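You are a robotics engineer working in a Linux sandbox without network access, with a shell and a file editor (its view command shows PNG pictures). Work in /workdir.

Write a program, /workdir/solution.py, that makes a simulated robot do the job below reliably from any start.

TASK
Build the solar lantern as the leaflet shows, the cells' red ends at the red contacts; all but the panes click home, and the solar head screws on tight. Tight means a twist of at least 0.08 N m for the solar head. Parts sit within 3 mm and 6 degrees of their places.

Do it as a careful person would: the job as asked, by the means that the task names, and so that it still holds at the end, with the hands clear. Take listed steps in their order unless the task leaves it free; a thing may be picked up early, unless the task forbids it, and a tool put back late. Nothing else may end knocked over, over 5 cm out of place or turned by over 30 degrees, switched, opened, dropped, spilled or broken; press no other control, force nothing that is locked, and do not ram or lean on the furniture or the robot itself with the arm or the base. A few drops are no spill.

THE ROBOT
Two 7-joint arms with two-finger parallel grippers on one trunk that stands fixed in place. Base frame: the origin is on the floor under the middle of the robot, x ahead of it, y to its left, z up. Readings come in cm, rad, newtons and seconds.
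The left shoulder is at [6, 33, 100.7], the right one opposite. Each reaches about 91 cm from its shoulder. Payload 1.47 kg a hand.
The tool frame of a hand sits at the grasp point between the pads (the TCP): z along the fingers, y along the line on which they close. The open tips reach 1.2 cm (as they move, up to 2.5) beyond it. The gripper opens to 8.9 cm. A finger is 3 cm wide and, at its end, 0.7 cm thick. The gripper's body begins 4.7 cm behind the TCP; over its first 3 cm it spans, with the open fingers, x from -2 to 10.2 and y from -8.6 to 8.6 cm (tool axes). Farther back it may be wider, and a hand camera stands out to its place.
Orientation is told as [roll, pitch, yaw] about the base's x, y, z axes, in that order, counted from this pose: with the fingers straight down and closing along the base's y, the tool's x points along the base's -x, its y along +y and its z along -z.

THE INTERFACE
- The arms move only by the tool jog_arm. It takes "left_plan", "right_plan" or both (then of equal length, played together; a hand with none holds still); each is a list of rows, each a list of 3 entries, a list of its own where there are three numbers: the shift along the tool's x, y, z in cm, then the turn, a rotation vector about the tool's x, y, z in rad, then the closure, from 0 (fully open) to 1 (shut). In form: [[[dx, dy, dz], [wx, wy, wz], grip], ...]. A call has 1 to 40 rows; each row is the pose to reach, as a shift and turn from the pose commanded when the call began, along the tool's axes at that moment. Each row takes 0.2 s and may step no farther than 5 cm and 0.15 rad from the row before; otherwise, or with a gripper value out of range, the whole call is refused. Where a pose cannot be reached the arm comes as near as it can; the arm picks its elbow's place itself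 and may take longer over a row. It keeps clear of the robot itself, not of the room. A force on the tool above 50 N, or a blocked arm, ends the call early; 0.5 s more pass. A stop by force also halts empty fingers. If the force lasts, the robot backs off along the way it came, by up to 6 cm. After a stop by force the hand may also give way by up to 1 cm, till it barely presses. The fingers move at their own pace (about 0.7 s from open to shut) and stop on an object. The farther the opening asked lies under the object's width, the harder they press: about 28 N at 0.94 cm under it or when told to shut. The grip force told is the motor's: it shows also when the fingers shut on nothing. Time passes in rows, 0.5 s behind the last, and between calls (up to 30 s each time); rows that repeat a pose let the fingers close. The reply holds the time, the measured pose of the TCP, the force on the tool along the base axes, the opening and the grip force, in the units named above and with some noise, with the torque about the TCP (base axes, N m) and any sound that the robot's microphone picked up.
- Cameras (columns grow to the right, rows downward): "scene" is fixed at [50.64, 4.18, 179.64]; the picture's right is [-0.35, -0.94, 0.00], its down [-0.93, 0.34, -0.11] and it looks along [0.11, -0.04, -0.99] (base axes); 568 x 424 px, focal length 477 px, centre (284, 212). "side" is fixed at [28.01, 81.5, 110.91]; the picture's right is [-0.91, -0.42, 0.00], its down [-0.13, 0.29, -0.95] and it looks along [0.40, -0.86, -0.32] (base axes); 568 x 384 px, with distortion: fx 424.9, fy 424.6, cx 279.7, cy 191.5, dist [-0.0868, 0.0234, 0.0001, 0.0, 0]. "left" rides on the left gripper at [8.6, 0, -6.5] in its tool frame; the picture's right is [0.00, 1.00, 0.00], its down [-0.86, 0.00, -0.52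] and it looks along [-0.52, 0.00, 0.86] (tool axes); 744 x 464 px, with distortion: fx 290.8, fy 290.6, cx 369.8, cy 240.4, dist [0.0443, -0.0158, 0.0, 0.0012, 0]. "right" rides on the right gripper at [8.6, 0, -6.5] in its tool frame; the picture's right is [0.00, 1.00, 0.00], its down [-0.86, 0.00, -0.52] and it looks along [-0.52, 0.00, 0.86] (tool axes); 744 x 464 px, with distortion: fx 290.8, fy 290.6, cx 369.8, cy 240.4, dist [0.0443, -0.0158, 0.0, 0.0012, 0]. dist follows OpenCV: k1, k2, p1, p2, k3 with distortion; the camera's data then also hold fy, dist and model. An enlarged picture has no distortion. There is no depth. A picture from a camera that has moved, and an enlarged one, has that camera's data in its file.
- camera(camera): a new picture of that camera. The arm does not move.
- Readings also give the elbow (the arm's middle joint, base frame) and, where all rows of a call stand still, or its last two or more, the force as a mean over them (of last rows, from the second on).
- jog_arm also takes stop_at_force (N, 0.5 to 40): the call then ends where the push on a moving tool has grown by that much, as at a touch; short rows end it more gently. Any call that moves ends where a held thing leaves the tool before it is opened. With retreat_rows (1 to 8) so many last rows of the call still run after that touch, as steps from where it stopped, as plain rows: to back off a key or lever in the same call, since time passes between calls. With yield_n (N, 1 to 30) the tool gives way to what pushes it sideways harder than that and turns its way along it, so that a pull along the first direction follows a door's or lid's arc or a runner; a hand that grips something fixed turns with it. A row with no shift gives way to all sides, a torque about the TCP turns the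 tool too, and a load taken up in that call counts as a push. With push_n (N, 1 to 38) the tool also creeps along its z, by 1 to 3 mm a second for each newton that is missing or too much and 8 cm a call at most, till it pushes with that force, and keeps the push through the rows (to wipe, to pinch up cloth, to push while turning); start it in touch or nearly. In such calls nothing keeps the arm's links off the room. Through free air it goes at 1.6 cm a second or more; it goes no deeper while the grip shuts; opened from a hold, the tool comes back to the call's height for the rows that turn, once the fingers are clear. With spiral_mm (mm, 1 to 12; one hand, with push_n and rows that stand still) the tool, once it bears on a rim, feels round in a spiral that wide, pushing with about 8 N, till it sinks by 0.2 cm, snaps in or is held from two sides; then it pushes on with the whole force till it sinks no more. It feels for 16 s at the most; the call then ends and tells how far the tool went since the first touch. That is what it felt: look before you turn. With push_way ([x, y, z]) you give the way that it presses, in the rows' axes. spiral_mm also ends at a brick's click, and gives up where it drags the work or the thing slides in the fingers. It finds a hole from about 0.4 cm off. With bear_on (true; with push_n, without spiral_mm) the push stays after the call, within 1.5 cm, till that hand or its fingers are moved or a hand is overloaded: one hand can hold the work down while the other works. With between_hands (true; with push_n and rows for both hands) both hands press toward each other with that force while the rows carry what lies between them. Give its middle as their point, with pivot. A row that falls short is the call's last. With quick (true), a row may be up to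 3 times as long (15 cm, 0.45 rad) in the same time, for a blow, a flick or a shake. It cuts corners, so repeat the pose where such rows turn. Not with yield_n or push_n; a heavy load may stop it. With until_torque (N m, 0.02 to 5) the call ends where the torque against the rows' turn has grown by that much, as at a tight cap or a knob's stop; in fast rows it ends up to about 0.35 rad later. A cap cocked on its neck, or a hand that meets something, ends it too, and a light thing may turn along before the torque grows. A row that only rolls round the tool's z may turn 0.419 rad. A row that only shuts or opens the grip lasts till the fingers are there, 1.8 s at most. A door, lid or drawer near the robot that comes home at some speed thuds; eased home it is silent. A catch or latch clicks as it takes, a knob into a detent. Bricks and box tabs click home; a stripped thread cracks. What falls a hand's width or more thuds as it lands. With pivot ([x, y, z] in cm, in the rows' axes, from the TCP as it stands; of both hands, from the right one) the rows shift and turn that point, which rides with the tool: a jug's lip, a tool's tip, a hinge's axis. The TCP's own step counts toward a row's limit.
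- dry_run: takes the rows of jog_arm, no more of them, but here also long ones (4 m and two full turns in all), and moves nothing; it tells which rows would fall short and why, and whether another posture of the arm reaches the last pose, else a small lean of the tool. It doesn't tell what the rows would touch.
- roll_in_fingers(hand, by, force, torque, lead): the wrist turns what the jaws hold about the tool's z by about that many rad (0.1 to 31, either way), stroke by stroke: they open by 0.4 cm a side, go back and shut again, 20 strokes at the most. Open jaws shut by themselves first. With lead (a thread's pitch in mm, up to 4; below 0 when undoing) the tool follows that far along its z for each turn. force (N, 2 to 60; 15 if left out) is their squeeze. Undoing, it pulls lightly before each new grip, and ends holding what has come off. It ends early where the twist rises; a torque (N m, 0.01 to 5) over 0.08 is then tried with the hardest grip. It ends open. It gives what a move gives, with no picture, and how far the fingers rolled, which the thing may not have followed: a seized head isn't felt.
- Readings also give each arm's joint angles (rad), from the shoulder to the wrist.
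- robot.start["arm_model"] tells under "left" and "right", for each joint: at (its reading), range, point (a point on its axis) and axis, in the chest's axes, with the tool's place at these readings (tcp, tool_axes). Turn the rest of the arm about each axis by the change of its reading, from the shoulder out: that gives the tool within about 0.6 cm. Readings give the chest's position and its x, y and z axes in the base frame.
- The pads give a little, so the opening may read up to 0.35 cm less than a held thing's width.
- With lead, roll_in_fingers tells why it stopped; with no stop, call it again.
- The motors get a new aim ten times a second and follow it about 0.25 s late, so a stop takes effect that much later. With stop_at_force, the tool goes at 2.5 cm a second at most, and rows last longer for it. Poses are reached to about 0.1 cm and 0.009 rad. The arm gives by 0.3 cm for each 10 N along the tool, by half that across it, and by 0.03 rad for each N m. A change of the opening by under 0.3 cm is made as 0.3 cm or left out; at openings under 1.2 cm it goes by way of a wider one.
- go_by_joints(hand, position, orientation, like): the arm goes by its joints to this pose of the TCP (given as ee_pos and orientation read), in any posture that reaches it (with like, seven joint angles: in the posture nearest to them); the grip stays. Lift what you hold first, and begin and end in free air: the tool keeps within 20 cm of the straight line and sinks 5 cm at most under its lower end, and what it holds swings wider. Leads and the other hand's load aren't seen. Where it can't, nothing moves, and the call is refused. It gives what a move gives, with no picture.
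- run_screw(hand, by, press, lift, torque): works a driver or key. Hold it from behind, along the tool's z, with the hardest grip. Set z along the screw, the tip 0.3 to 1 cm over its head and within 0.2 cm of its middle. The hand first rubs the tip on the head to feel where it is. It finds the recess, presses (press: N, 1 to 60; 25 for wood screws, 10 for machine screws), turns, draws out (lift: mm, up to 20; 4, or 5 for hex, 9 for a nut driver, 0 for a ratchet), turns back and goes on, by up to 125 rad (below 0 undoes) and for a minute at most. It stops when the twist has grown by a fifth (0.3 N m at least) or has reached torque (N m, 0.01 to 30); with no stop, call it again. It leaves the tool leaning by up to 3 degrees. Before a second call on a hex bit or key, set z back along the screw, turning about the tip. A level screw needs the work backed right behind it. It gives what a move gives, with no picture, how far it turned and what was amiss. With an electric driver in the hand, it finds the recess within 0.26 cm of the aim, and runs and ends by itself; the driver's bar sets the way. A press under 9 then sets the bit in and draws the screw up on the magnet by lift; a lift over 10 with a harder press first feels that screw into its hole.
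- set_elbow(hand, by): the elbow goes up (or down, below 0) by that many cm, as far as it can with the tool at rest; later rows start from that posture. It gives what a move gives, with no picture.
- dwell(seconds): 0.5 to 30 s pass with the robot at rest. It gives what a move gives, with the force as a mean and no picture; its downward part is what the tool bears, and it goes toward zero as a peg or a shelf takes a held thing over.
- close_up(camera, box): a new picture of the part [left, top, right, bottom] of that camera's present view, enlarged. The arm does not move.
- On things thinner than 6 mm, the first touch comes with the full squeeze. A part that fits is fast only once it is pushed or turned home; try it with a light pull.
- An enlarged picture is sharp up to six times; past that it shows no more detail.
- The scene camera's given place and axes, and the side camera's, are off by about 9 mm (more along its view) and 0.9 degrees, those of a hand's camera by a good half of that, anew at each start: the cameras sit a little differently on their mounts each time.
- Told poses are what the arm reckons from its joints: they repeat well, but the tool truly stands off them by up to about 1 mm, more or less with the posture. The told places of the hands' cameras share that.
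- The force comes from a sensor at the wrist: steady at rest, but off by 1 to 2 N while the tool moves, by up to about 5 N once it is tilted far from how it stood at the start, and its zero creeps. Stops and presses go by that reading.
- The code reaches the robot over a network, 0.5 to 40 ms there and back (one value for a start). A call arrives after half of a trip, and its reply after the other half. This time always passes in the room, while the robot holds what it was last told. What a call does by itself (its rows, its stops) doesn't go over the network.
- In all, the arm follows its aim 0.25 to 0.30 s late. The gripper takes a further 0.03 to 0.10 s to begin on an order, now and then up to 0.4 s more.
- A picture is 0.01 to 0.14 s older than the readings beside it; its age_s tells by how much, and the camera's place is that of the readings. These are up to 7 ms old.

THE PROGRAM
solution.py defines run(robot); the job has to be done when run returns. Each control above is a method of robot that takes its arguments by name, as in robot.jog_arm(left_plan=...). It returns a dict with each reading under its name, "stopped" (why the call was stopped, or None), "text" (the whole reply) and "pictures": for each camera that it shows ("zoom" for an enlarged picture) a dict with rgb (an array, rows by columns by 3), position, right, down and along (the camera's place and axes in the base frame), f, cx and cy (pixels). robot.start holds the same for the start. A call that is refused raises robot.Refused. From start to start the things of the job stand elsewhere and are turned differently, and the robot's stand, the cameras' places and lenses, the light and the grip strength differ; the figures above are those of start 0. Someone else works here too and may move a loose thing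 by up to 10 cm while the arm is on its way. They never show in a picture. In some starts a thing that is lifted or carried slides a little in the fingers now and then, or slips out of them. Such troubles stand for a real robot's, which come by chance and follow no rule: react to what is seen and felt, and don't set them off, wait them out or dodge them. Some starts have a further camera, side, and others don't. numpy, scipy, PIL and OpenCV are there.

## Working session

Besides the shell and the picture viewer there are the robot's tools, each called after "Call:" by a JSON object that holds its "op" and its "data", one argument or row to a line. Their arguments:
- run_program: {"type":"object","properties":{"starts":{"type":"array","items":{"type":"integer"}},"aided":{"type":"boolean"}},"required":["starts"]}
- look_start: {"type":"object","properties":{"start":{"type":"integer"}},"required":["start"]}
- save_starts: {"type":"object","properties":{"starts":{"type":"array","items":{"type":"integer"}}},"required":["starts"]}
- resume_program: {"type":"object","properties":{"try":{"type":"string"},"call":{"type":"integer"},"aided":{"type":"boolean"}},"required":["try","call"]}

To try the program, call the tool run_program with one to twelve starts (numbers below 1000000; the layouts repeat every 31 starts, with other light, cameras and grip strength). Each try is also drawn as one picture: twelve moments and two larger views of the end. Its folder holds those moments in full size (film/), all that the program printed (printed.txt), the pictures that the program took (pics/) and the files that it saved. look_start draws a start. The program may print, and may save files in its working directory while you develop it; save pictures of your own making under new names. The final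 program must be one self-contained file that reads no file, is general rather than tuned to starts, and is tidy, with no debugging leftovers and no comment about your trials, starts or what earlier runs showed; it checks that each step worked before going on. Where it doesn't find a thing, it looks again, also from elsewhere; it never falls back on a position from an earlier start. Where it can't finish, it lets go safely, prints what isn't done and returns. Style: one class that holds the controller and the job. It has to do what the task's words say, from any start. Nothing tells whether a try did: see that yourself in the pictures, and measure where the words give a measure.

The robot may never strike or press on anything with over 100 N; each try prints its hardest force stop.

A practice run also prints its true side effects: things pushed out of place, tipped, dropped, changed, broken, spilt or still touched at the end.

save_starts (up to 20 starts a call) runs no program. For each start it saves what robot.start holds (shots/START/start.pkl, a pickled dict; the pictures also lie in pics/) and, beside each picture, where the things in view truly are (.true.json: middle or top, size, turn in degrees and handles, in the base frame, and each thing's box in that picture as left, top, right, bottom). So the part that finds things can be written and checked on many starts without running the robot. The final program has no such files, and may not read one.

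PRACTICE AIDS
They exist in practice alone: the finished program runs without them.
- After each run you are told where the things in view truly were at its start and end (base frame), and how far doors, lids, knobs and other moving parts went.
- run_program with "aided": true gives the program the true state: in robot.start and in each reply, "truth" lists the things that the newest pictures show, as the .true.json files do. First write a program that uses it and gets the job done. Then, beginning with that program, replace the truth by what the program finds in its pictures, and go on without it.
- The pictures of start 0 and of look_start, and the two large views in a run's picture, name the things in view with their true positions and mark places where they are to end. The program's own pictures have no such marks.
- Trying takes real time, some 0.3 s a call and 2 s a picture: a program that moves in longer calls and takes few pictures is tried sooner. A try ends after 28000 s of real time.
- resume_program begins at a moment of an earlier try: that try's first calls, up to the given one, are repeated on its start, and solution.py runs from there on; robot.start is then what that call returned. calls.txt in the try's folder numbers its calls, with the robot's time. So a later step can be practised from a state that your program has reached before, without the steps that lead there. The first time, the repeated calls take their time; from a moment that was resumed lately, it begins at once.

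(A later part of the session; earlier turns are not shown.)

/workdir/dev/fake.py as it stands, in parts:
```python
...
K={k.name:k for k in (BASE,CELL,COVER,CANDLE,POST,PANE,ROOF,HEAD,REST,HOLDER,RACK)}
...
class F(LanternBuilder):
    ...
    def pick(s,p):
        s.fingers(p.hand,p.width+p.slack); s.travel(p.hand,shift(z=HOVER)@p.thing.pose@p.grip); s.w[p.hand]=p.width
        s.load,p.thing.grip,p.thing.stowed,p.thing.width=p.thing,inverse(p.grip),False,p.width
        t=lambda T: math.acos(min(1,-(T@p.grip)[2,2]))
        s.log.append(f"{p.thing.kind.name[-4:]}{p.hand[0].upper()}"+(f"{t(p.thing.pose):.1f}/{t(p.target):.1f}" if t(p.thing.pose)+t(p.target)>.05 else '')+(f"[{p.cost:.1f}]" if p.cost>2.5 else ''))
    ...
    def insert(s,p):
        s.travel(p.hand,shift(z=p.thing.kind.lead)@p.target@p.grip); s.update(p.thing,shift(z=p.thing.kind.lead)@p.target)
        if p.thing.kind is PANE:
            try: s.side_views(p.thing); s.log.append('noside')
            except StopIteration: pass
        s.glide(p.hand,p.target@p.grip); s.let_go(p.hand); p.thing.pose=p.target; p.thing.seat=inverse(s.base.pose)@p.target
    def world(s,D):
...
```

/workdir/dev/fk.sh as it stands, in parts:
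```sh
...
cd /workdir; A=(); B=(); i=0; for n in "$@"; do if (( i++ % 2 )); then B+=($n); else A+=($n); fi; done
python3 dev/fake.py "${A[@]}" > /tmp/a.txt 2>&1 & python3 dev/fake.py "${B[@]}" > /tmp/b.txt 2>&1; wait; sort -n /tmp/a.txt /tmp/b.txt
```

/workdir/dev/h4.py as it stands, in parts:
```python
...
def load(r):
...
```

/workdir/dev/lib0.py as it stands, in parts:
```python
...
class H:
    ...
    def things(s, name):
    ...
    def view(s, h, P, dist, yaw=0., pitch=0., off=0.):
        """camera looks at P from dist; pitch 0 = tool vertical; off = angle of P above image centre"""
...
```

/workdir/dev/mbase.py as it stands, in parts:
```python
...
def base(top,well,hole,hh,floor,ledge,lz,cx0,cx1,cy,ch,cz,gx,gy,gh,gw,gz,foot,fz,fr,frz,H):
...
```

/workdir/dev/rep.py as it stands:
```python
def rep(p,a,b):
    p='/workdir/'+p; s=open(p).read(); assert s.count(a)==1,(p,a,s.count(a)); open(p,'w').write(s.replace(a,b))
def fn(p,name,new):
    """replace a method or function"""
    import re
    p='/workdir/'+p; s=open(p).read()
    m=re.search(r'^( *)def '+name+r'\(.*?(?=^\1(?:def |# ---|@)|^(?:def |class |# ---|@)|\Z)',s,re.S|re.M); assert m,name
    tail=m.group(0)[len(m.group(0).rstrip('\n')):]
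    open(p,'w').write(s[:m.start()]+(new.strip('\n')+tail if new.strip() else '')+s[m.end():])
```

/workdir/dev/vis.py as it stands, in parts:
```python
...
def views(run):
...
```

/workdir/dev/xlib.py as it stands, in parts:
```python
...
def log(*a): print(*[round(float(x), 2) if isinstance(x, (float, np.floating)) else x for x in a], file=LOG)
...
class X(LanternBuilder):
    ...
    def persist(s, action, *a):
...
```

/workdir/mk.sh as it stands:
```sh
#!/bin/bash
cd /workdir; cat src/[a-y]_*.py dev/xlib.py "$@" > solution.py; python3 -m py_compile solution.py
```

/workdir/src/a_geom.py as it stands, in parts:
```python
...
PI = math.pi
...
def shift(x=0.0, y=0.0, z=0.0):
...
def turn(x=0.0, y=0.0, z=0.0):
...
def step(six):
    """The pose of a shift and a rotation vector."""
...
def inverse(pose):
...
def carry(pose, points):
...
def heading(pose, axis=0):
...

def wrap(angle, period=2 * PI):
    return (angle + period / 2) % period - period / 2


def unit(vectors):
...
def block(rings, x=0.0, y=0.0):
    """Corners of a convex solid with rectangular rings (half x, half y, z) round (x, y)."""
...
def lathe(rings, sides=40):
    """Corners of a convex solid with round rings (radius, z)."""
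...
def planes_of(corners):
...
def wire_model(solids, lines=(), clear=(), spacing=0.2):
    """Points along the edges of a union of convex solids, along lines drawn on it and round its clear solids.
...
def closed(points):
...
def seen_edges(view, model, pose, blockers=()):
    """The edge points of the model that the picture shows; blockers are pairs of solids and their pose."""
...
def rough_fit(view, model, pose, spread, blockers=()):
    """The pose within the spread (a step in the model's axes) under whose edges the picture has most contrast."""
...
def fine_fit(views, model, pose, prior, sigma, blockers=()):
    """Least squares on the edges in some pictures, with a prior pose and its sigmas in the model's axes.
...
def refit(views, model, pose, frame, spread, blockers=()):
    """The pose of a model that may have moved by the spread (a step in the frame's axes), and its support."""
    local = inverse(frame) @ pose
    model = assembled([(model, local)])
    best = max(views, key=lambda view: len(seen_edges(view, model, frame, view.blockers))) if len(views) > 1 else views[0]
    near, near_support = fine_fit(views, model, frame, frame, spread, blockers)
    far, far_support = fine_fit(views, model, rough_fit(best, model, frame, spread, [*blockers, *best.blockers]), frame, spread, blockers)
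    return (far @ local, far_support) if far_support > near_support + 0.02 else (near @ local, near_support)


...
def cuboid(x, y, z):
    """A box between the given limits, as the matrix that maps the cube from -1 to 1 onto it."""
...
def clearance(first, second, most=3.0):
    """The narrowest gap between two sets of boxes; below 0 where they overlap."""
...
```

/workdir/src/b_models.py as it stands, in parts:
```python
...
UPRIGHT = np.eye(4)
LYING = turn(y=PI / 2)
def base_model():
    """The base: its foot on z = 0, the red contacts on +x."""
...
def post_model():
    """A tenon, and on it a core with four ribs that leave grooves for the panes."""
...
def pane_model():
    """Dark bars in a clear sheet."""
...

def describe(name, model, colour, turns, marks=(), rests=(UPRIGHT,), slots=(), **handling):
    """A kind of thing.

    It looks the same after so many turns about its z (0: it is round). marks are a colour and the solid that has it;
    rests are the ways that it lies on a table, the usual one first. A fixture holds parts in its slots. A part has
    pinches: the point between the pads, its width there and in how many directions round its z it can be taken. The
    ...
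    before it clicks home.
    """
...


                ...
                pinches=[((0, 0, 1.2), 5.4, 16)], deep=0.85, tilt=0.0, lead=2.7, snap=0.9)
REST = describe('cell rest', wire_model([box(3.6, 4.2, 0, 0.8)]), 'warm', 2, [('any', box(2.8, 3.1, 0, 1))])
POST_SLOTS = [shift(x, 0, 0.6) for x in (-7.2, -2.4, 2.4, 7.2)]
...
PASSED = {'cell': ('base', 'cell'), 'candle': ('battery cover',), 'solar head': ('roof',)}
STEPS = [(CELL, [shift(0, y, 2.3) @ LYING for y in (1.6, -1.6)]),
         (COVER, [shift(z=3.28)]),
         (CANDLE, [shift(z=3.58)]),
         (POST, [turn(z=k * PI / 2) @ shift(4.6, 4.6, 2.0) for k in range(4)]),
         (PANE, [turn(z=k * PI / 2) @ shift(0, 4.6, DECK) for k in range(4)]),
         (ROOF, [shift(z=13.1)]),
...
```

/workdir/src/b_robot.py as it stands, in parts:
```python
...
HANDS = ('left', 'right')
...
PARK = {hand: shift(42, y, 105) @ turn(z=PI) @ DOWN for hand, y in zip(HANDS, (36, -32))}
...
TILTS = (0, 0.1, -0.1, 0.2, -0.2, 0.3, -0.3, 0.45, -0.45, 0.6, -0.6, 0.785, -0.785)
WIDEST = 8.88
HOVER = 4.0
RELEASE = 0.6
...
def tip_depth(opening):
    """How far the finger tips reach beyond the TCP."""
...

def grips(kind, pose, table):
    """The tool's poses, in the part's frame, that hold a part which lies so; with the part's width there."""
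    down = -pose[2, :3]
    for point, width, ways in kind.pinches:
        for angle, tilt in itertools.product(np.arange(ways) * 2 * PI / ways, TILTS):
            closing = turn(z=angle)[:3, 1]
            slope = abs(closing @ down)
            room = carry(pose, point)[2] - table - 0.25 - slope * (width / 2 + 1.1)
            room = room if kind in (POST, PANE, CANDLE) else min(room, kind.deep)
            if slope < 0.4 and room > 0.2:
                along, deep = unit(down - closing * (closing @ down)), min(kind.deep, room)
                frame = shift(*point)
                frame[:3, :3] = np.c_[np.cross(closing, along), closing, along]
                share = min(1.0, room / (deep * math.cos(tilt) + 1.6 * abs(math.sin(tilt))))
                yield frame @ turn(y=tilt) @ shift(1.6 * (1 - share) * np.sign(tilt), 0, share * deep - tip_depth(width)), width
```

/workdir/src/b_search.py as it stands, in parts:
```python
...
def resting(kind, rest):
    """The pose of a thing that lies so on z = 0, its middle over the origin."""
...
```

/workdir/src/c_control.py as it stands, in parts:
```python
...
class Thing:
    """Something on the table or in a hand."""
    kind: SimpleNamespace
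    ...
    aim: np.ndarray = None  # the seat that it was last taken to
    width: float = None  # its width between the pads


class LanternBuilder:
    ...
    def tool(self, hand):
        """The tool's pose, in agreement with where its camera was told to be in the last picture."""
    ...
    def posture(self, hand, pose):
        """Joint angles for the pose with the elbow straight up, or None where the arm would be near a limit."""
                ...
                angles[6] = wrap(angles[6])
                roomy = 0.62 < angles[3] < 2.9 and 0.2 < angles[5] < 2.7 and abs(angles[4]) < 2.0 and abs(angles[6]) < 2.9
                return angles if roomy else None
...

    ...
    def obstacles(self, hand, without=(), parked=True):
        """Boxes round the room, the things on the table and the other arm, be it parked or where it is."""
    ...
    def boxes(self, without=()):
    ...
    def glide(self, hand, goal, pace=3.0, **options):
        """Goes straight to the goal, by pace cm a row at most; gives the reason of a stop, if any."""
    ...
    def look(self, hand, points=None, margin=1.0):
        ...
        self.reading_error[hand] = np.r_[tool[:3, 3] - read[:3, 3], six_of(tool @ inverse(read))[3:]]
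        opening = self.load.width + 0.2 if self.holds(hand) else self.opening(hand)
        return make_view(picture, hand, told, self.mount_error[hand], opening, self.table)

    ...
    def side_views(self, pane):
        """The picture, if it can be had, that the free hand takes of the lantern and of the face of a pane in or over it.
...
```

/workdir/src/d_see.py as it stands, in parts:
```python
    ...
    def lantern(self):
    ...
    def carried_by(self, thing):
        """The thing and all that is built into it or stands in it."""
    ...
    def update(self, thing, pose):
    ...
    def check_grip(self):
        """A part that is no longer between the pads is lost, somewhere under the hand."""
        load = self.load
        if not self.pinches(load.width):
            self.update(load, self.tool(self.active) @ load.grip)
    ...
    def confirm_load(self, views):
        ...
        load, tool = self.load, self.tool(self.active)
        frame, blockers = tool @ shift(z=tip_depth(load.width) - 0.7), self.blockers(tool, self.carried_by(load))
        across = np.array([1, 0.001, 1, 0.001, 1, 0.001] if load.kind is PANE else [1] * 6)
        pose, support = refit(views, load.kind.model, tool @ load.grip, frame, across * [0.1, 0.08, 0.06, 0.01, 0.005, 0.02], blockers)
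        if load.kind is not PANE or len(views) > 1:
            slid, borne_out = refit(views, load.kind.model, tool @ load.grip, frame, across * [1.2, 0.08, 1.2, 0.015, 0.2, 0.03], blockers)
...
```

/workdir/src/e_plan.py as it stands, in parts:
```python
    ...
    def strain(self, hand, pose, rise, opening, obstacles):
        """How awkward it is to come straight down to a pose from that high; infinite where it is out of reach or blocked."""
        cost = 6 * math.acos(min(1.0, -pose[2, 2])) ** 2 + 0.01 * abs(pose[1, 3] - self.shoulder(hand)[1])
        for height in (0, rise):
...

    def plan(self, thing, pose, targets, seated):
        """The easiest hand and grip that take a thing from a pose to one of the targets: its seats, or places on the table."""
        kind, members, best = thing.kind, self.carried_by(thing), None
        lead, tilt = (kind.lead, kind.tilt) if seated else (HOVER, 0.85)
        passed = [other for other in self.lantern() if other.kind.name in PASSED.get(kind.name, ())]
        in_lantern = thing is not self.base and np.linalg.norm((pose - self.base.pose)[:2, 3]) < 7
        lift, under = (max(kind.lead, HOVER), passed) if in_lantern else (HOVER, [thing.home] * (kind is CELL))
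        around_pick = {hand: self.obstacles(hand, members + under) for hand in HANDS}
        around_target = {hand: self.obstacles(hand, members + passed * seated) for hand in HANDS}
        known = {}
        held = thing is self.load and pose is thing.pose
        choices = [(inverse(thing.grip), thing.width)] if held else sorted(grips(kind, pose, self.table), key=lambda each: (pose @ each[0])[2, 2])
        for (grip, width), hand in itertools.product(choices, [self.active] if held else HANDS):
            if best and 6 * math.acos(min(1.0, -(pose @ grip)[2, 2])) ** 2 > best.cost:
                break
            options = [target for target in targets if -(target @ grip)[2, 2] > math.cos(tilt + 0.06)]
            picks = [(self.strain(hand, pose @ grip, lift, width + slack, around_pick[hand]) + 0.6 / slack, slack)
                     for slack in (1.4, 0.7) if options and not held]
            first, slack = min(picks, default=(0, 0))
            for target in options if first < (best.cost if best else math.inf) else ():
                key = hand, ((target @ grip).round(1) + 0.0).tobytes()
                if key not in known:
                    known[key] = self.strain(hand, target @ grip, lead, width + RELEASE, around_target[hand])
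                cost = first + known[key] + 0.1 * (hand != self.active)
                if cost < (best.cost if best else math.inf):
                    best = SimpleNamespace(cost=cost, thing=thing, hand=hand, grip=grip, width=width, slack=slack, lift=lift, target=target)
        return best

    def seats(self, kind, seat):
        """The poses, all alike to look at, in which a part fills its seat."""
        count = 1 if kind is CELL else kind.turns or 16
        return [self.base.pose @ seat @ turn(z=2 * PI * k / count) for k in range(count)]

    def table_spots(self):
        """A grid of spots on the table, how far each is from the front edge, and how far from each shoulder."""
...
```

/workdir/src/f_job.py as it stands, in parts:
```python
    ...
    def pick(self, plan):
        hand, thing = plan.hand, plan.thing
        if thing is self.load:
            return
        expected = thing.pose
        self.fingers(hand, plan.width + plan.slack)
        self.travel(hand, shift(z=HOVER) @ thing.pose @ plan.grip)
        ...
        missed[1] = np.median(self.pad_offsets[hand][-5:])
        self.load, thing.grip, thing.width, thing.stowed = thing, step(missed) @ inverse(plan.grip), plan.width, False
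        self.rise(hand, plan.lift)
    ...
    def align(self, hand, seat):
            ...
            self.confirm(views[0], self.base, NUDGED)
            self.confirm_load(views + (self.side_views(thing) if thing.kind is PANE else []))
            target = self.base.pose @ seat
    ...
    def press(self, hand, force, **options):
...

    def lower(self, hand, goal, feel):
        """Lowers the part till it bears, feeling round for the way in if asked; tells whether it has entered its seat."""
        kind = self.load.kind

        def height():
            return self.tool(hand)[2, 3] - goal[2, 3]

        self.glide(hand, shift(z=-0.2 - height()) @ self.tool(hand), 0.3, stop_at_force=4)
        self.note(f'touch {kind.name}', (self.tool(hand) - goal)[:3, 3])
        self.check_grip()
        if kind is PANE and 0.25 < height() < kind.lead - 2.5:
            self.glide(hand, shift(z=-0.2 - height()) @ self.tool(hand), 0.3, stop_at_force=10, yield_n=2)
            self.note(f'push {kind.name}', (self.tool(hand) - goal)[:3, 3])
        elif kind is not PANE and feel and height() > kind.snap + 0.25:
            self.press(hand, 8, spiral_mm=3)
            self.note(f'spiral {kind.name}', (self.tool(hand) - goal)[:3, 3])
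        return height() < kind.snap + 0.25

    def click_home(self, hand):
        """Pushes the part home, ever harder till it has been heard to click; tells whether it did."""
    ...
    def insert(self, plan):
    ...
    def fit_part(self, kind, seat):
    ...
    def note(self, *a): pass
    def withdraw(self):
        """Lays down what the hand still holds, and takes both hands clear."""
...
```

View /workdir/runs/023_start80/film.png

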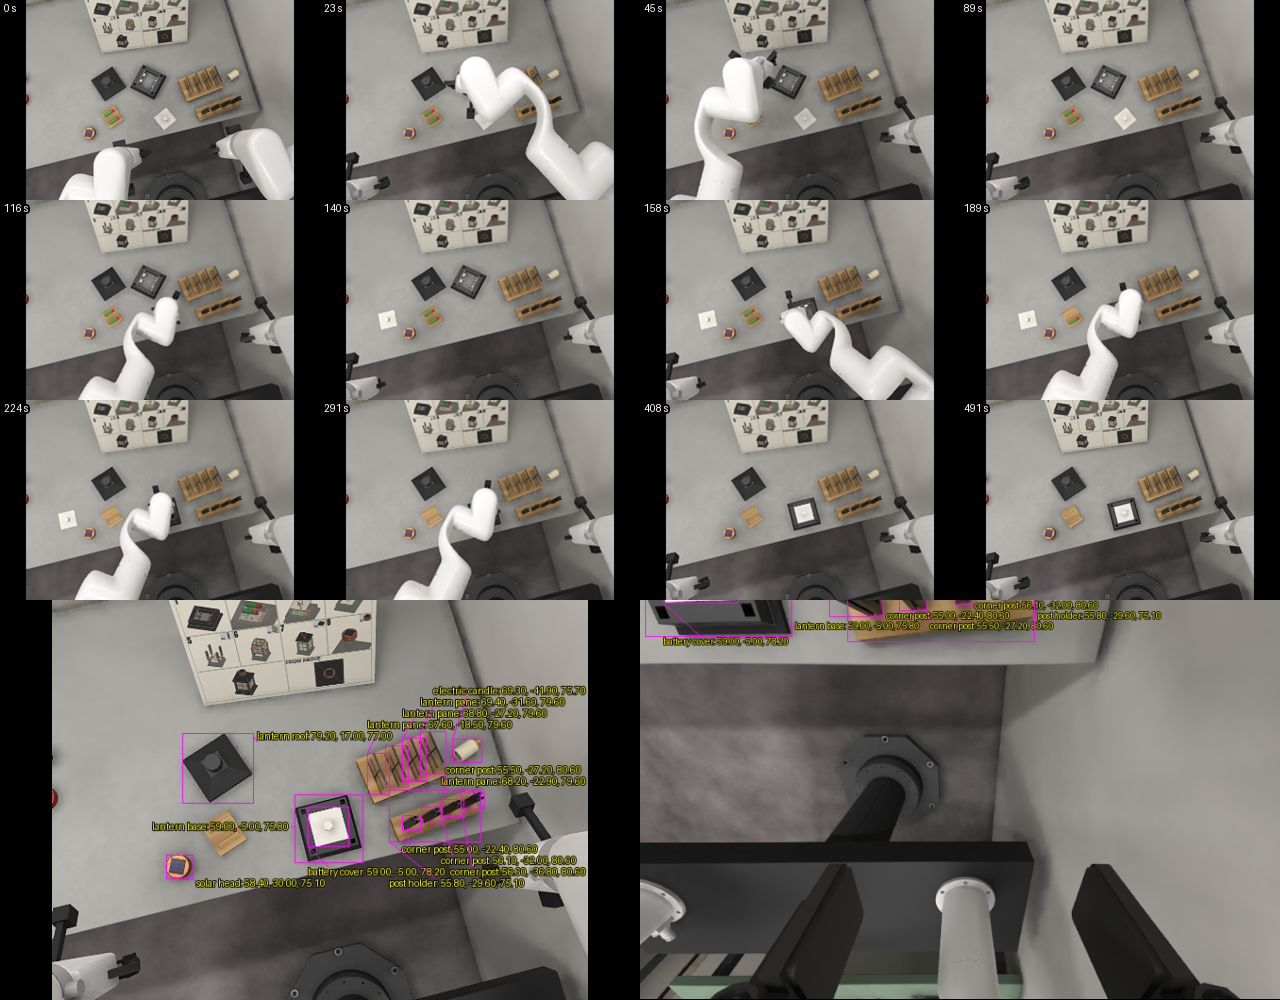

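```bash
cd /workdir && cat dev/ov.py | head -30; python3 dev/ov.py 23_63 58 79 78 61 2>&1 | tail -3; awk '/^PICK pane/{n++} n>=2 && n<=3' runs/023_start63/log.txt | grep "fit pane \[" | head -8
```

```text
from vis import *
KINDS={k.name:k for k in (BASE,CELL,COVER,CANDLE,POST,PANE,ROOF,HEAD,REST,HOLDER,RACK)}
def ov(run,ids,cols=2,up=1,which=None,gamma=.7):
    V=views(run); d=sorted(glob.glob(f'/workdir/runs/{int(run.split("_")[0]):03d}_start'+run.split('_')[1]))[0]; F=pickle.load(open(d+'/fits.pkl','rb')); ims=[]
    for i in ids:
        items=[(KINDS[w].model,p) for n,w,p,q in F if n==i and w]
        base=[p for n,w,p,q in F if n==i and w=='base']
        if base:
            b0=V[i].things[0][1]
            items+=[(KINDS[n].model,base[-1]@inverse(b0)@p) for n,p,f in V[i].things[1:] if np.linalg.norm((p-b0)[:2,3])<7 and n=='post' and p[2,3]<b0[2,3]+2.2]
        im=overlay(V[i],items,up=up,gamma=gamma); cv2.putText(im,f'{i} {V[i].tag}',(4,16),0,0.5,(0,255,255),1); ims.append(im)
    mont.mont(ims,'/workdir/view/m.png',cols)
if __name__=='__main__': ov(sys.argv[1],[int(a) for a in sys.argv[2:]])
      fit pane [60, 61] [-0.   -0.   -0.15  0.   -0.   -0.  ] 0.74
      fit pane [60, 61] [ 0.   -0.   -0.15  0.   -0.   -0.  ] 0.75
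      fit pane [62, 63] [-0.04 -0.    0.03  0.    0.   -0.  ] 0.74
      fit pane [62, 63] [-0.04 -0.    0.03  0.    0.   -0.  ] 0.75
      fit pane [65] [-0.    0.    0.03 -0.   -0.    0.  ] 0.99
      fit pane [67, 68] [-0.02 -0.   -0.06  0.    0.   -0.  ] 0.66
      fit pane [67, 68] [-0.02 -0.   -0.06  0.    0.01 -0.  ] 0.65
      fit pane [69, 70] [-0.01 -0.    0.16  0.    0.01 -0.  ] 0.51
```

View /workdir/view/m.png

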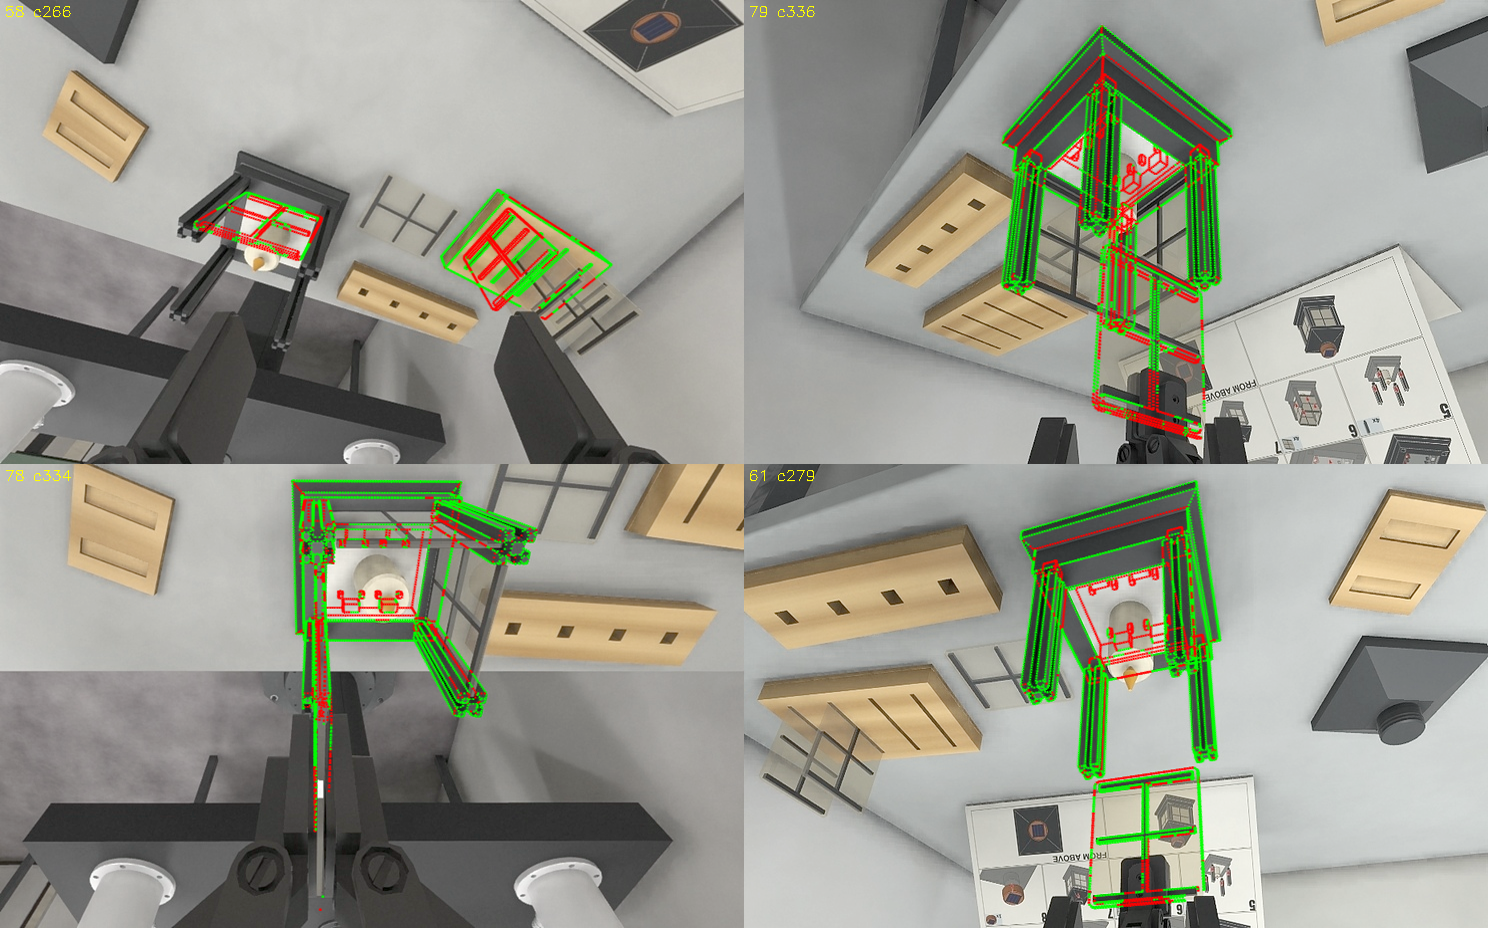

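```bash
cd /workdir && cat > /tmp/e.py <<'E'
import sys,re; sys.path.insert(0,'dev')
from rep import *
rep('src/a_geom.py','''    best = max(views, key=lambda view: len(seen_edges(view, model, frame, view.blockers))) if len(views) > 1 else views[0]
''','')
rep('src/a_geom.py','''    far, far_support = fine_fit(views, model, rough_fit(best, model, frame, spread, [*blockers, *best.blockers]), frame, spread, blockers)
''','''    rough = rough_fit(views[-1], model, frame, spread, [*blockers, *views[-1].blockers])
    far, far_support = fine_fit(views, model, rough, frame, spread, blockers)
''')
s=open('src/b_models.py').read()
a=s.index('def describe('); b=s.index("REST = describe")
s=s[:a]+'''def pinch(z, width, ways, deep, tilt, y=0.0, first=0.0, cost=0.0, floor=0.25, drop=0.0):
    """A way to hold a part: the point between the pads and the part's width there.

    It can be taken in so many directions round its z, from the first on. The tips go deep past that point, but keep
    floor over the table. At the seat the tool may lean by tilt, and it lets go drop over it.
    """
    return SimpleNamespace(point=(0, y, z), width=width, angles=first + np.arange(ways) * 2 * PI / ways, deep=deep, tilt=tilt,
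                           cost=cost, floor=floor, drop=drop)


def describe(name, model, colour, turns, marks=(), rests=(UPRIGHT,), slots=(), **handling):
    """A kind of thing.

    It looks the same after so many turns about its z (0: it is round). marks are a colour and the solid that has it;
    rests are the ways that it lies on a table, the usual one first. A fixture holds parts in its slots. A part has
    pinches; it waits lead over its seat, and bears snap over it before it clicks home.
    """
    return SimpleNamespace(name=name, model=model, colour=colour, turns=turns, rests=rests, slots=slots,
                           box=cuboid(*np.c_[model.corners.min(0), model.corners.max(0)]),
                           marks=[(mark, planes_of(solid)) for mark, solid in marks], **handling)


BY_FACES = pinch(8.7, 0.34, 2, 1.4, 0.45)
BY_EDGES = pinch(9.2, 8.2, 2, 0.22, 1.6, first=PI / 2, cost=5, floor=-0.08, drop=4.0)
BASE = describe('base', base_model(), 'dark', 4, [('other', box(3.8, 3.8, 0, 4))],
                pinches=[pinch(2.9, 1.77, 2, 1.0, 0.8, y) for y in (4.715, -4.715)])
CELL = describe('cell', wire_model([lathe([(0.65, -2.5), (0.7, -2.45), (0.7, 2.35), (0.65, 2.4)])], lines=[closed(lathe([(0.702, 1.2)]))]),
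                'green', 0, [('red', box(1, 1, 1.2, 3))], [LYING], pinches=[pinch(0, 1.4, 2, 0.42, 0.1)], lead=2.8, snap=0.5)
COVER = describe('battery cover', wire_model([block([(3.65, 3.65, 0), (3.75, 3.75, 0.1), (3.75, 3.75, 0.3)]),
                                              lathe([(1.1, 0.3), (1.1, 1.75), (0.95, 1.9)])]), 'white', 4,
                 pinches=[pinch(1.2, 2.2, 16, 0.65, 0.3)], lead=1.4, snap=0.25)
CANDLE = describe('candle', wire_model([lathe([(1.7, 0), (1.7, 4.8), (1.5, 5.0)]), lathe([(0.19, 5.0), (0.55, 5.7), (0.1, 7.1)])]),
                  'white', 0, [('warm', box(1, 1, 5.05, 8))], [LYING, UPRIGHT],
                  pinches=[pinch(3.0, 3.4, 32, 1.4, 0.85)] + [pinch(z, 3.4, 32, 0.7, 0.85, cost=3) for z in (1.2, 3.8)], lead=2.5, snap=1.0)
POST = describe('post', post_model(), 'dark', 4, rests=[LYING], pinches=[pinch(10.6, 1.6, 4, 1.2, 0.85)], lead=2.3, snap=0.7)
PANE = describe('pane', pane_model(), 'dark', 2, rests=[turn(x=PI / 2)], pinches=[BY_FACES, BY_EDGES], lead=11.3, snap=0)
ROOF = describe('roof', wire_model([block([(6, 6, 0), (6, 6, 1.25), (2.3, 2.3, 3.8)]), lathe([(2, 3.8), (2, 5.83), (1.85, 6)])]),
                'dark', 4, pinches=[pinch(5.0, 4.0, 12, 0.9, 0.45)], lead=1.9, snap=0.6)
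HEAD = describe('solar head', wire_model([lathe([(2.7, 0), (2.7, 2), (2.5, 2.2)])]), 'warm', 0, [('blue', lathe([(1.9, 1.5), (1.9, 3)]))],
                pinches=[pinch(1.2, 5.4, 16, 0.85, 0.0)], lead=2.7, snap=0.9)
'''+s[b:]
open('src/b_models.py','w').write(s)
s=open('src/b_robot.py').read()
s=s[:s.index('def grips(')]+'''def grips(kind, pose, table):
    """The tool's poses, in the part's frame, that hold a part which lies so; each with its pinch."""
    down = -pose[2, :3]
    for hold in kind.pinches:
        for angle, tilt in itertools.product(hold.angles, TILTS[:1] if hold is BY_EDGES else TILTS):
            closing = turn(z=angle)[:3, 1]
            slope = abs(closing @ down)
            room = carry(pose, hold.point)[2] - table - hold.floor - slope * (hold.width / 2 + 1.1) * (hold is not BY_EDGES)
            room = room if kind in (POST, PANE, CANDLE) else min(room, hold.deep)
            if slope < 0.4 and room > 0.2:
                along, deep = unit(down - closing * (closing @ down)), min(hold.deep, room)
                frame = shift(*hold.point)
                frame[:3, :3] = np.c_[np.cross(closing, along), closing, along]
                share = min(1.0, room / (deep * math.cos(tilt) + 1.6 * abs(math.sin(tilt))))
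                yield frame @ turn(y=tilt) @ shift(1.6 * (1 - share) * np.sign(tilt), 0, share * deep - tip_depth(hold.width)), hold
'''
open('src/b_robot.py','w').write(s)
rep('src/c_control.py',"    width: float = None  # its width between the pads\n","    hold: SimpleNamespace = None  # the pinch by which it is held\n")
rep('src/c_control.py',"self.load.width + 0.2","self.load.hold.width + 0.2")
rep('src/c_control.py',"abs(angles[4]) < 2.0","abs(angles[4]) < 2.4")
rep('src/d_see.py',"self.pinches(load.width)","self.pinches(load.hold.width)")
rep('src/d_see.py',"tip_depth(load.width)","tip_depth(load.hold.width)")
rep('src/d_see.py',"if load.kind is PANE else [1] * 6","if load.hold is BY_FACES else [1] * 6")
rep('src/d_see.py',"if load.kind is not PANE or len(views) > 1","if load.hold is not BY_FACES or len(views) > 1")
fn('src/e_plan.py','plan','''    def plan(self, thing, pose, targets, seated):
        """The easiest hand and grip that take a thing from a pose to one of the targets: its seats, or places on the table."""
        kind, members, best, known = thing.kind, self.carried_by(thing), None, {}
        passed = [other for other in self.lantern() if other.kind.name in PASSED.get(kind.name, ())]
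        in_lantern = thing is not self.base and np.linalg.norm((pose - self.base.pose)[:2, 3]) < 7
        lift, under = (max(kind.lead, HOVER), passed) if in_lantern else (HOVER, [thing.home] * (kind is CELL))
        around_pick = {hand: self.obstacles(hand, members + under) for hand in HANDS}
        around_target = {hand: self.obstacles(hand, members + passed * seated) for hand in HANDS}
        held = thing is self.load and pose is thing.pose

        def least_cost(choice):
            return choice[1].cost + 6 * lean(pose @ choice[0]) ** 2

        choices = [(inverse(thing.grip), thing.hold)] if held else sorted(grips(kind, pose, self.table), key=least_cost)
        for (grip, hold), hand in itertools.product(choices, [self.active] if held else HANDS):
            if best and least_cost((grip, hold)) > best.cost:
                break
            lead, tilt, drop = (kind.lead, hold.tilt, hold.drop) if seated else (HOVER, 0.85, 0)
            options = [target for target in targets if lean(target @ grip) < tilt + 0.06]
            picks = [(hold.cost + self.strain(hand, pose @ grip, lift, min(hold.width + slack, WIDEST), around_pick[hand]) + 0.6 / slack, slack)
                     for slack in (1.4, 0.7) if options and not held]
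            first, slack = min(picks, default=(0, 0))
            for target in options if first < (best.cost if best else math.inf) else ():
                key = hand, ((target @ grip).round(1) + 0.0).tobytes()
                if key not in known:
                    known[key] = self.strain(hand, shift(z=drop) @ target @ grip, lead - drop, hold.width + RELEASE, around_target[hand])
                cost = first + known[key] + 0.1 * (hand != self.active)
                if cost < (best.cost if best else math.inf):
                    best = SimpleNamespace(cost=cost, thing=thing, hand=hand, grip=grip, hold=hold, slack=slack, lift=lift, target=target)
        return best
''')
rep('src/e_plan.py',"6 * math.acos(min(1.0, -pose[2, 2])) ** 2 + 0.01","6 * lean(pose) ** 2 + 0.01")
rep('src/a_geom.py',"def wrap(",'''def lean(tool):
    """How far the tool is from pointing straight down."""
    return math.acos(np.clip(-tool[2, 2], -1, 1))


def wrap(''')
s=open('src/f_job.py').read()
s=s.replace('thing.grip, thing.width, thing.stowed = thing, step(missed) @ inverse(plan.grip), plan.width, False','thing.grip, thing.hold, thing.stowed = thing, step(missed) @ inverse(plan.grip), plan.hold, False')
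s=s.replace('plan.width','width').replace('hand, thing = plan.hand, plan.thing\n        if thing is self.load','hand, thing, width = plan.hand, plan.thing, plan.hold.width\n        if thing is self.load').replace('thing.width','thing.hold.width')
s=s.replace("self.side_views(thing) if thing.kind is PANE else []","self.side_views(thing) if thing.hold is BY_FACES else []")
open('src/f_job.py','w').write(s)
fn('src/f_job.py','lower','''    def lower(self, hand, goal, feel):
        """Lowers the part till it bears, feeling round for the way in if asked; tells whether it has entered its seat."""
        kind, drop = self.load.kind, self.load.hold.drop
        entered = 1.5 if kind is PANE else kind.snap + 0.25

        def height():
            return self.tool(hand)[2, 3] - goal[2, 3] - drop

        self.glide(hand, shift(z=-0.2 - height()) @ self.tool(hand), 0.3, stop_at_force=4)
        self.note(f'touch {kind.name}', (self.tool(hand) - goal)[:3, 3])
        self.check_grip()
        if kind is PANE and entered < height() < kind.lead - drop - 2.5:
            self.glide(hand, shift(z=-0.2 - height()) @ self.tool(hand), 0.3, stop_at_force=10, yield_n=2)
            self.note(f'push {kind.name}', (self.tool(hand) - goal)[:3, 3])
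        elif kind is not PANE and feel and height() > entered:
            self.press(hand, 8, spiral_mm=3)
            self.note(f'spiral {kind.name}', (self.tool(hand) - goal)[:3, 3])
        return height() < entered
''')
s=open('dev/fake.py').read()
s=s.replace('p.thing.stowed,p.thing.width=p.thing,inverse(p.grip),False,p.width','p.thing.stowed,p.thing.hold=p.thing,inverse(p.grip),False,p.hold').replace('p.width','p.hold.width').replace("s.glide(p.hand,p.target@p.grip); s.let_go","s.glide(p.hand,shift(z=p.hold.drop)@p.target@p.grip); s.let_go")
open('dev/fake.py','w').write(s)
E
python3 /tmp/e.py; grep -n "\.width" src/*.py | grep -v "hold.width" ; time dev/fk.sh 18 16
```

```text
16 (71,-6) overL>(59,19) baseR>(59,-5) ndleR0.2/0.2>(60,22) ndleR0.8/0.8[9.1] paneR0.1/0.1 headL0.2/0.2>(66,18)  33s
18 (76,-2) overL>(67,39) baseR0.2/0.2>(59,-5) ndleR0.2/0.2[5.9]>(54,5) ndleL0.8/0.8[9.2] roofL0.2/0.2  33s
real	0m34.898s
user	1m8.061s
sys	0m0.298s
```

```bash
cd /workdir && cat > dev/lying.py <<'E'
"""planner test: one part lies on the table near the lantern"""
import sys; args=sys.argv[1:]; sys.argv=['x']
exec(open('/workdir/dev/fake.py').read().split("if __name__")[0])
import io
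st=pickle.load(open('/workdir/shots/0/start.pkl','rb'))
kind=K[args[0]]; rng=np.random.default_rng(int(args[1]))
class G(F):
    def restore(s, run, n):
        S = dict(pickle.load(open(f'/workdir/runs/{run}/states.pkl', 'rb'))[n]); T = S.pop('things'); vars(s).update(S)
        s.things = [Thing(K[k], p, None, st, se, aim=a) for k, p, h, st, se, a in T]
        for t, r in zip(s.things, T): t.home = None if r[2] is None else s.things[r[2]]
        s.base = s.things[0]
        for h in HANDS: s.q[h]=s.posture(h,PARK[h])
for trial in range(int(args[2])):
    run=rng.choice(['023_start%d'%n for n in (75,76,78,81,83,64,65,66)])
    steps=[int(l.split()[1]) for l in open(f'/workdir/runs/{run}/log.txt') if l.startswith('STEP') and l.strip().endswith(kind.name)]
    k=rng.integers(len(steps)); f=G(st); f.restore(run,steps[k])
    t=max([t for t in f.things if t.kind is kind and t.seat is None],key=lambda t:t.pose[1,3]); t.stowed=False
    p0=t.pose[:2,3].copy()
    while True:
        p=p0+(f.base.pose[:2,3]-p0)*rng.uniform()+rng.normal(0,5,2)
        t.pose=shift(*p,f.table)@turn(z=rng.uniform(-PI,PI))@resting(kind,kind.rests[0])
        if clearance(t.pose[None]@kind.box,np.array(f.boxes([t])+f.room))>0.2 and (p-f.front[:2,3])@f.front[:2,0]>4: break
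    seats=[s for kd,ss in STEPS if kd is kind for s in sorted(ss,key=lambda seat:-(f.base.pose@seat)[0,3])][k:]
    t0=time.time(); d=(p-f.base.pose[:2,3]); hd=heading(t.pose,2); err=''
    try:
        for s in seats: f.fit_part(kind,s)
    except Mishap as m: err=str(m)
    print(run[9:],k,d.round(0),round(hd,1),*[l for l in f.log],err,f'{time.time()-t0:.0f}s',flush=True)
E
(python3 dev/lying.py pane 0 14 > /tmp/a.txt 2>&1 & python3 dev/lying.py post 1 14 > /tmp/b.txt 2>&1; wait); cat /tmp/a.txt /tmp/b.txt
```

```text
65 2 [12. -4.] -1.5 paneR0.0/1.6[22.2] paneR  6s
78 2 [15. -5.] 0.0 paneR0.1/0.1 the pane lies so that it cannot be taken to its place 7s
64 0 [ 12. -14.] 0.5 paneR paneR0.0/1.6[21.0] paneR paneR0.1/0.1  9s
83 0 [ 18. -13.] 2.3 paneR0.0/1.6[23.4] paneR paneR paneR  9s
78 0 [ 12. -11.] -2.4 paneR0.0/1.6[24.0] paneR0.1/0.1 paneR paneR0.1/0.1  10s
76 0 [ 12. -10.] 0.6 paneR0.0/1.6[22.3] paneR paneR paneR  10s
66 2 [ 22. -22.] -0.0 paneR the pane lies so that it cannot be taken to its place 8s
66 1 [ -2. -12.] 1.6 paneR paneR the pane lies so that it cannot be taken to its place 12s
78 3 [ 16. -13.] 0.4 the pane lies so that it cannot be taken to its place 7s
78 0 [  6. -14.] -0.3 paneR paneR paneR the pane lies so that it cannot be taken to its place 13s
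66 1 [ -4. -16.] 1.0 paneR paneR the pane lies so that it cannot be taken to its place 11s
64 0 [  8. -13.] 0.1 paneR paneR0.0/1.6[21.0] paneR paneR0.1/0.1  9s
65 3 [12.  3.] 1.6 the pane lies so that it cannot be taken to its place 5s
65 3 [  5. -15.] -1.8 the pane lies so that it cannot be taken to its place 5s
81 2 [ -7. -16.] 0.3 postR postL0.2/0.2>(59,29) postL0.8/0.8[8.4]  3s
75 0 [  0. -11.] -0.6 postR postR postR postL0.3/0.3>(67,23) postL0.8/0.8[8.4]  7s
66 0 [ -7. -13.] -1.5 postR postR0.8/0.8[9.3] postR postR0.2/0.2  7s
78 3 [ -4. -29.] -1.4 the post lies so that it cannot be taken to its place 11s
76 1 [-8. -8.] 2.8 postR0.8/0.8[9.7] postR postR  6s
65 0 [  5. -16.] 0.7 postR postR postR the post lies so that it cannot be taken to its place 10s
81 0 [ -4. -10.] -3.0 postL0.8/0.8[8.9] postR postR postR  6s
83 3 [ -3. -36.] -2.9 the post lies so that it cannot be taken to its place 8s
83 3 [  5. -35.] 0.1 the post lies so that it cannot be taken to its place 9s
78 1 [ -5. -15.] -1.4 postR postR postR0.8/0.8[8.7]  2s
66 3 [-11. -21.] -2.9 postL0.8/0.8[9.0]  2s
83 3 [ 8. -8.] 1.3 the post lies so that it cannot be taken to its place 9s
83 2 [  2. -11.] 3.0 postR the post lies so that it cannot be taken to its place 8s
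75 1 [  4. -19.] 1.9 postR postR postL0.2/0.2[2.6]>(71,25) postL0.8/0.8[8.4]  5s
```

```bash
cd /workdir && cat > /tmp/e.py <<'E'
import sys,re; sys.path.insert(0,'dev')
from rep import *
rep('src/b_models.py',"BY_EDGES = pinch(9.2, 8.2, 2, 0.22, 1.6, first=PI / 2, cost=5, floor=-0.08, drop=4.0)\n","BY_EDGES = [pinch(z, 8.2, 2, 0.22, 1.6, first=PI / 2, cost=5, floor=-0.08, drop=4.0) for z in (1.0, 5.1, 9.2)]\n")
rep('src/b_models.py',"pinches=[BY_FACES, BY_EDGES]","pinches=[BY_FACES, *BY_EDGES]")
rep('src/b_models.py',"pinches=[pinch(10.6, 1.6, 4, 1.2, 0.85)], lead=2.3, snap=0.7)","lead=2.3, snap=0.7,\n                pinches=[pinch(z, 1.6, 4, 1.2, 0.85, cost=10.6 - z) for z in (10.6, 8.0, 5.5, 3.0)])")
rep('src/b_robot.py',"TILTS[:1] if hold is BY_EDGES else TILTS","TILTS[:1] if hold.drop else TILTS")
rep('src/b_robot.py',"(hold is not BY_EDGES)","(not hold.drop)")
fn('src/e_plan.py','seats','''    def seats(self, kind, seat):
        """The poses, all alike to look at, in which a part fills its seat."""
        count = 1 if kind is CELL else kind.turns or 16
        ends = [UPRIGHT, shift(z=10.2) @ turn(y=PI)] if kind is PANE else [UPRIGHT]
        return [self.base.pose @ seat @ end @ turn(z=2 * PI * k / count) for end in ends for k in range(count)]
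''')
rep('dev/lying.py',"    except Mishap as m: err=str(m)\n","""    except Mishap as m:
        err=str(m)[-30:]
        ob={h:f.obstacles(h,[t]) for h in HANDS}
        picks=[(h,hd_.point[2]) for g,hd_ in grips(kind,t.pose,f.table) for h in HANDS if f.strain(h,t.pose@g,4,min(hd_.width+.7,WIDEST),ob[h])<99]
        t.pose=shift(50,20,f.table+20)@t.pose@shift(*-inverse(t.pose)[:3,:3]@t.pose[:3,3]*0) if 0 else t.pose
        L=shift(50,20,f.table)@resting(kind,kind.rests[0])
        puts={h for g,hd_ in grips(kind,L,f.table) for h in HANDS for T in f.seats(kind,s) if lean(T@g)<hd_.tilt+.06 and f.strain(h,shift(z=hd_.drop)@T@g,kind.lead-hd_.drop,hd_.width+.6,ob[h])<99}
        err+=f' picks {set(picks)} puts {puts} seat at {((f.base.pose@s)[:2,3]-f.base.pose[:2,3]).round(1)} base {f.base.pose[:2,3].round()}'
""")
E
python3 /tmp/e.py; (python3 dev/lying.py pane 0 14 > /tmp/a.txt 2>&1 & python3 dev/lying.py post 1 14 > /tmp/b.txt 2>&1; wait); cat /tmp/a.txt /tmp/b.txt
```

```text
65 2 [12. -4.] -1.5 paneR0.0/1.6[22.2] paneR  5s
78 2 [15. -5.] 0.0 paneR0.0/1.6[21.9] paneR0.1/0.1  6s
64 0 [ 12. -14.] 0.5 paneR paneR0.0/1.6[21.0] paneR paneR0.1/0.1  11s
83 0 [ 18. -13.] 2.3 paneR0.0/1.6[23.4] paneR paneR paneR  9s
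78 0 [ 12. -11.] -2.4 paneR0.0/1.6[22.5] paneR0.1/0.1 paneR paneR0.1/0.1  9s
76 0 [ 12. -10.] 0.6 paneR0.0/1.6[22.3] paneR paneR paneR  10s
66 2 [ 22. -22.] -0.0 paneR paneR0.0/1.6[20.6]  5s
66 1 [ -2. -12.] 1.6 paneR paneR paneR[6.6]>(54,-11) paneR0.0/1.6[20.8]  7s
78 3 [ 16. -13.] 0.4 paneR[6.1]>(66,-17) paneR0.0/1.6[21.5]  10s
78 0 [  6. -14.] -0.3 paneR paneR paneR t cannot be taken to its place picks set() puts {'right', 'left'} seat at [-4.6  0. ] base [59. -5.] 17s
66 1 [ -4. -16.] 1.0 paneR0.0/1.6[21.0] paneR paneR  8s
64 0 [  8. -13.] 0.1 paneR paneR0.0/1.6[21.0] paneR paneR0.1/0.1  9s
65 3 [12.  3.] 1.6 t cannot be taken to its place picks set() puts {'right', 'left'} seat at [-4.6  0. ] base [56. -8.] 11s
65 3 [  5. -15.] -1.8 t cannot be taken to its place picks set() puts {'right', 'left'} seat at [-4.6  0. ] base [56. -8.] 11s
81 2 [ -7. -16.] 0.3 postR postL0.2/0.2>(59,29) postL0.8/0.8[8.4]  5s
75 0 [  0. -11.] -0.6 postR postR postR postL0.3/0.3>(67,23) postL0.8/0.8[8.4]  6s
66 0 [ -7. -13.] -1.5 postR postR0.8/0.8[9.3] postR postR0.2/0.2  6s
78 3 [ -4. -29.] -1.4 re is no clear way for the arm picks {('right', 5.5), ('left', 3.0), ('right', 8.0), ('left', 5.5), ('left', 8.0), ('right', 3.0)} puts {'right', 'left'} seat at [-4.6 -4.6] base [59. -5.] 5s
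76 1 [-8. -8.] 2.8 postR0.8/0.8[9.7] postR postR  5s
65 0 [  5. -16.] 0.7 postR postR postR postR0.3/0.3[5.6]>(50,22) postL0.8/0.8[9.2]  9s
81 0 [ -4. -10.] -3.0 postL0.8/0.8[8.9] postR postR postR  6s
83 3 [ -3. -36.] -2.9 t cannot be taken to its place picks set() puts {'right', 'left'} seat at [-4.6  4.6] base [59. -5.] 31s
83 3 [  5. -35.] 0.1 t cannot be taken to its place picks set() puts {'right', 'left'} seat at [-4.6  4.6] base [59. -5.] 29s
78 1 [ -5. -15.] -1.4 postR postR0.8/0.8[11.3] postR  2s
66 3 [-11. -21.] -2.9 postL0.8/0.8[9.0]  3s
83 3 [ 8. -8.] 1.3 t cannot be taken to its place picks {('right', 3.0)} puts {'right', 'left'} seat at [-4.6  4.6] base [59. -5.] 31s
83 2 [  2. -11.] 3.0 postR postL0.2/0.2[8.2]>(72,40) postL0.8/0.8[8.5]  5s
75 1 [  4. -19.] 1.9 postL0.8/0.8[12.7] postR postR  3s
```

```bash
cd /workdir && cat > dev/res.py <<'E'
def go_on(s, upto=None):
    for kind, seats in STEPS:
        done = [t.seat for t in s.lantern() if t.kind is kind]
        for seat in sorted(seats, key=lambda seat: -(s.base.pose @ seat)[0, 3]):
            if not any(np.linalg.norm((seat - d)[:2, 3]) < 1 for d in done):
                s.persist(s.fit_part, kind, seat)
        if kind is upto: break
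    s.withdraw(); print('done')
E
cat > /tmp/j.py <<'E'
def job(s):
    s.restore('023_start63', 408); go_on(s, PANE)
E
./mk.sh dev/res.py /tmp/j.py; grep -n "^ *40[6-9]" runs/023_start63/calls.txt | cut -c1-150; sed -n 405,410p runs/023_start63/calls.txt | cut -c1-150
```

```text
406:406 791.3 s jog_arm
407:407 791.3 s close_up
408:408 793.0 s close_up
409:409 798.4 s jog_arm
405 789.9 s jog_arm
406 791.3 s jog_arm
407 791.3 s close_up
408 793.0 s close_up
409 798.4 s jog_arm
410 801.8 s jog_arm
```

Call:
{"op": "resume_program", "data": {
  "try": "023_start63",
  "call": 408
}}

```text
start 63: the program ran to its end; ended at 807 s after 4 calls; force stops 0; side effects: none; picture: runs/024_start63/film.png
truly, at the start (base frame, cm): lantern base middle [68.5, 2.8, 75.8], turned -153.0 degrees; lantern pane middle [63.6, -23.9, 79.6], turned -7.0 degrees; lantern pane middle [63.0, -28.2, 79.6], turned -7.0 degrees; lantern pane middle [62.5, -32.6, 79.6], turned -7.0 degrees; lantern pane middle [62.0, -37.0, 79.6], turned -7.0 degrees; rechargeable cell middle [56.2, 21.7, 75.2], turned -113.0 degrees; rechargeable cell middle [60.0, 20.0, 75.2], turned -113.0 degrees; battery cover middle [53.7, 5.0, 74.9], turned 92.0 degrees; electric candle middle [70.2, -15.8, 75.7], turned -18.0 degrees; corner post middle [50.5, -12.7, 80.6], turned -94.0 degrees; corner post middle [50.2, -17.5, 80.6], turned -94.0 degrees; corner post middle [49.9, -22.3, 80.6], turned -94.0 degrees; corner post middle [49.6, -27.1, 80.6], turned -94.0 degrees; lantern roof middle [73.0, 23.0, 77.0], turned 71.0 degrees; solar head middle [59.0, 37.3, 75.1], turned 74.0 degrees; post holder middle [50.0, -19.9, 75.1], turned -94.0 degrees
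truly, at the end (base frame, cm): lantern base middle [55.5, 0.2, 75.8], turned -180.0 degrees; lantern pane middle [61.8, -13.9, 74.1], turned -5.0 degrees; lantern pane middle [60.1, 0.2, 82.7], turned 91.0 degrees; lantern pane middle [55.5, -4.4, 82.7], turned 1.0 degrees; lantern pane middle [55.4, 4.7, 82.7], turned 0.0 degrees; rechargeable cell middle [55.5, -1.4, 76.3], turned -179.0 degrees; rechargeable cell middle [55.5, 1.8, 76.3], turned -180.0 degrees; battery cover middle [55.5, 0.2, 78.2], turned 91.0 degrees; electric candle middle [55.5, 0.2, 81.1], turned 157.0 degrees; corner post middle [60.1, -4.4, 82.1], turned -180.0 degrees; corner post middle [60.1, 4.8, 82.1], turned -180.0 degrees; corner post middle [50.9, -4.5, 82.1], turned -180.0 degrees; corner post middle [50.9, 4.7, 82.1], turned -90.0 degrees; lantern roof middle [73.0, 23.0, 77.0], turned 71.0 degrees; solar head middle [59.0, 37.3, 75.1], turned 74.0 degrees; post holder middle [50.0, -19.9, 75.1], turned -94.0 degrees
EXC KeyError('right')
```

```bash
cd /workdir && ls runs/023_start63/pics | head -5; cat runs/023_start63/pics/000_right.json; tail -12 runs/024_start63/log.txt | cut -c1-200
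```

```text
000_left.json
000_left.png
000_right.json
000_right.png
000_scene.json
{"position": [33.43, -19.49, 107.32], "right": [0.0005, 1.0, 0.0004], "down": [0.8562, -0.0007, 0.5167], "along": [0.5167, 0.0001, -0.8562], "f": 290.8, "cx": 369.8, "cy": 240.4, "fy": 290.6, "dist": [0.0443, -0.0158, 0.0, 0.0012, 0], "model": "radial", "age_s": 0.102}    log('PICK', plan.thing.kind.name, plan.hand, 'call', s.n, plan.thing.pose[:3, 3], '->', plan.target[:3, 3], 'cost', plan.cost); return super().pick(plan)
                                                                                                                                           ~~~~~~~~~~~~^^^^^^
  File "solution.py", line 1298, in pick
    self.confirm(self.look(hand, self.outline(subject), 1.5), subject, [0.8, 0.8, 0.3 if thing.kind is CELL else 0.04, lean, lean, 0.15])
                 ~~~~~~~~~^^^^^^^^^^^^^^^^^^^^^^^^^^^^^^^^^^
  File "solution.py", line 1555, in look
    v = super().look(hand, pts, margin); v.n = len(s.views)
  File "solution.py", line 863, in look
    lens = self.robot.start['pictures'][hand]
           ~~~~~~~~~~~~~~~~~~~~~~~~~~~~^^^^^^
KeyError: 'right'
```

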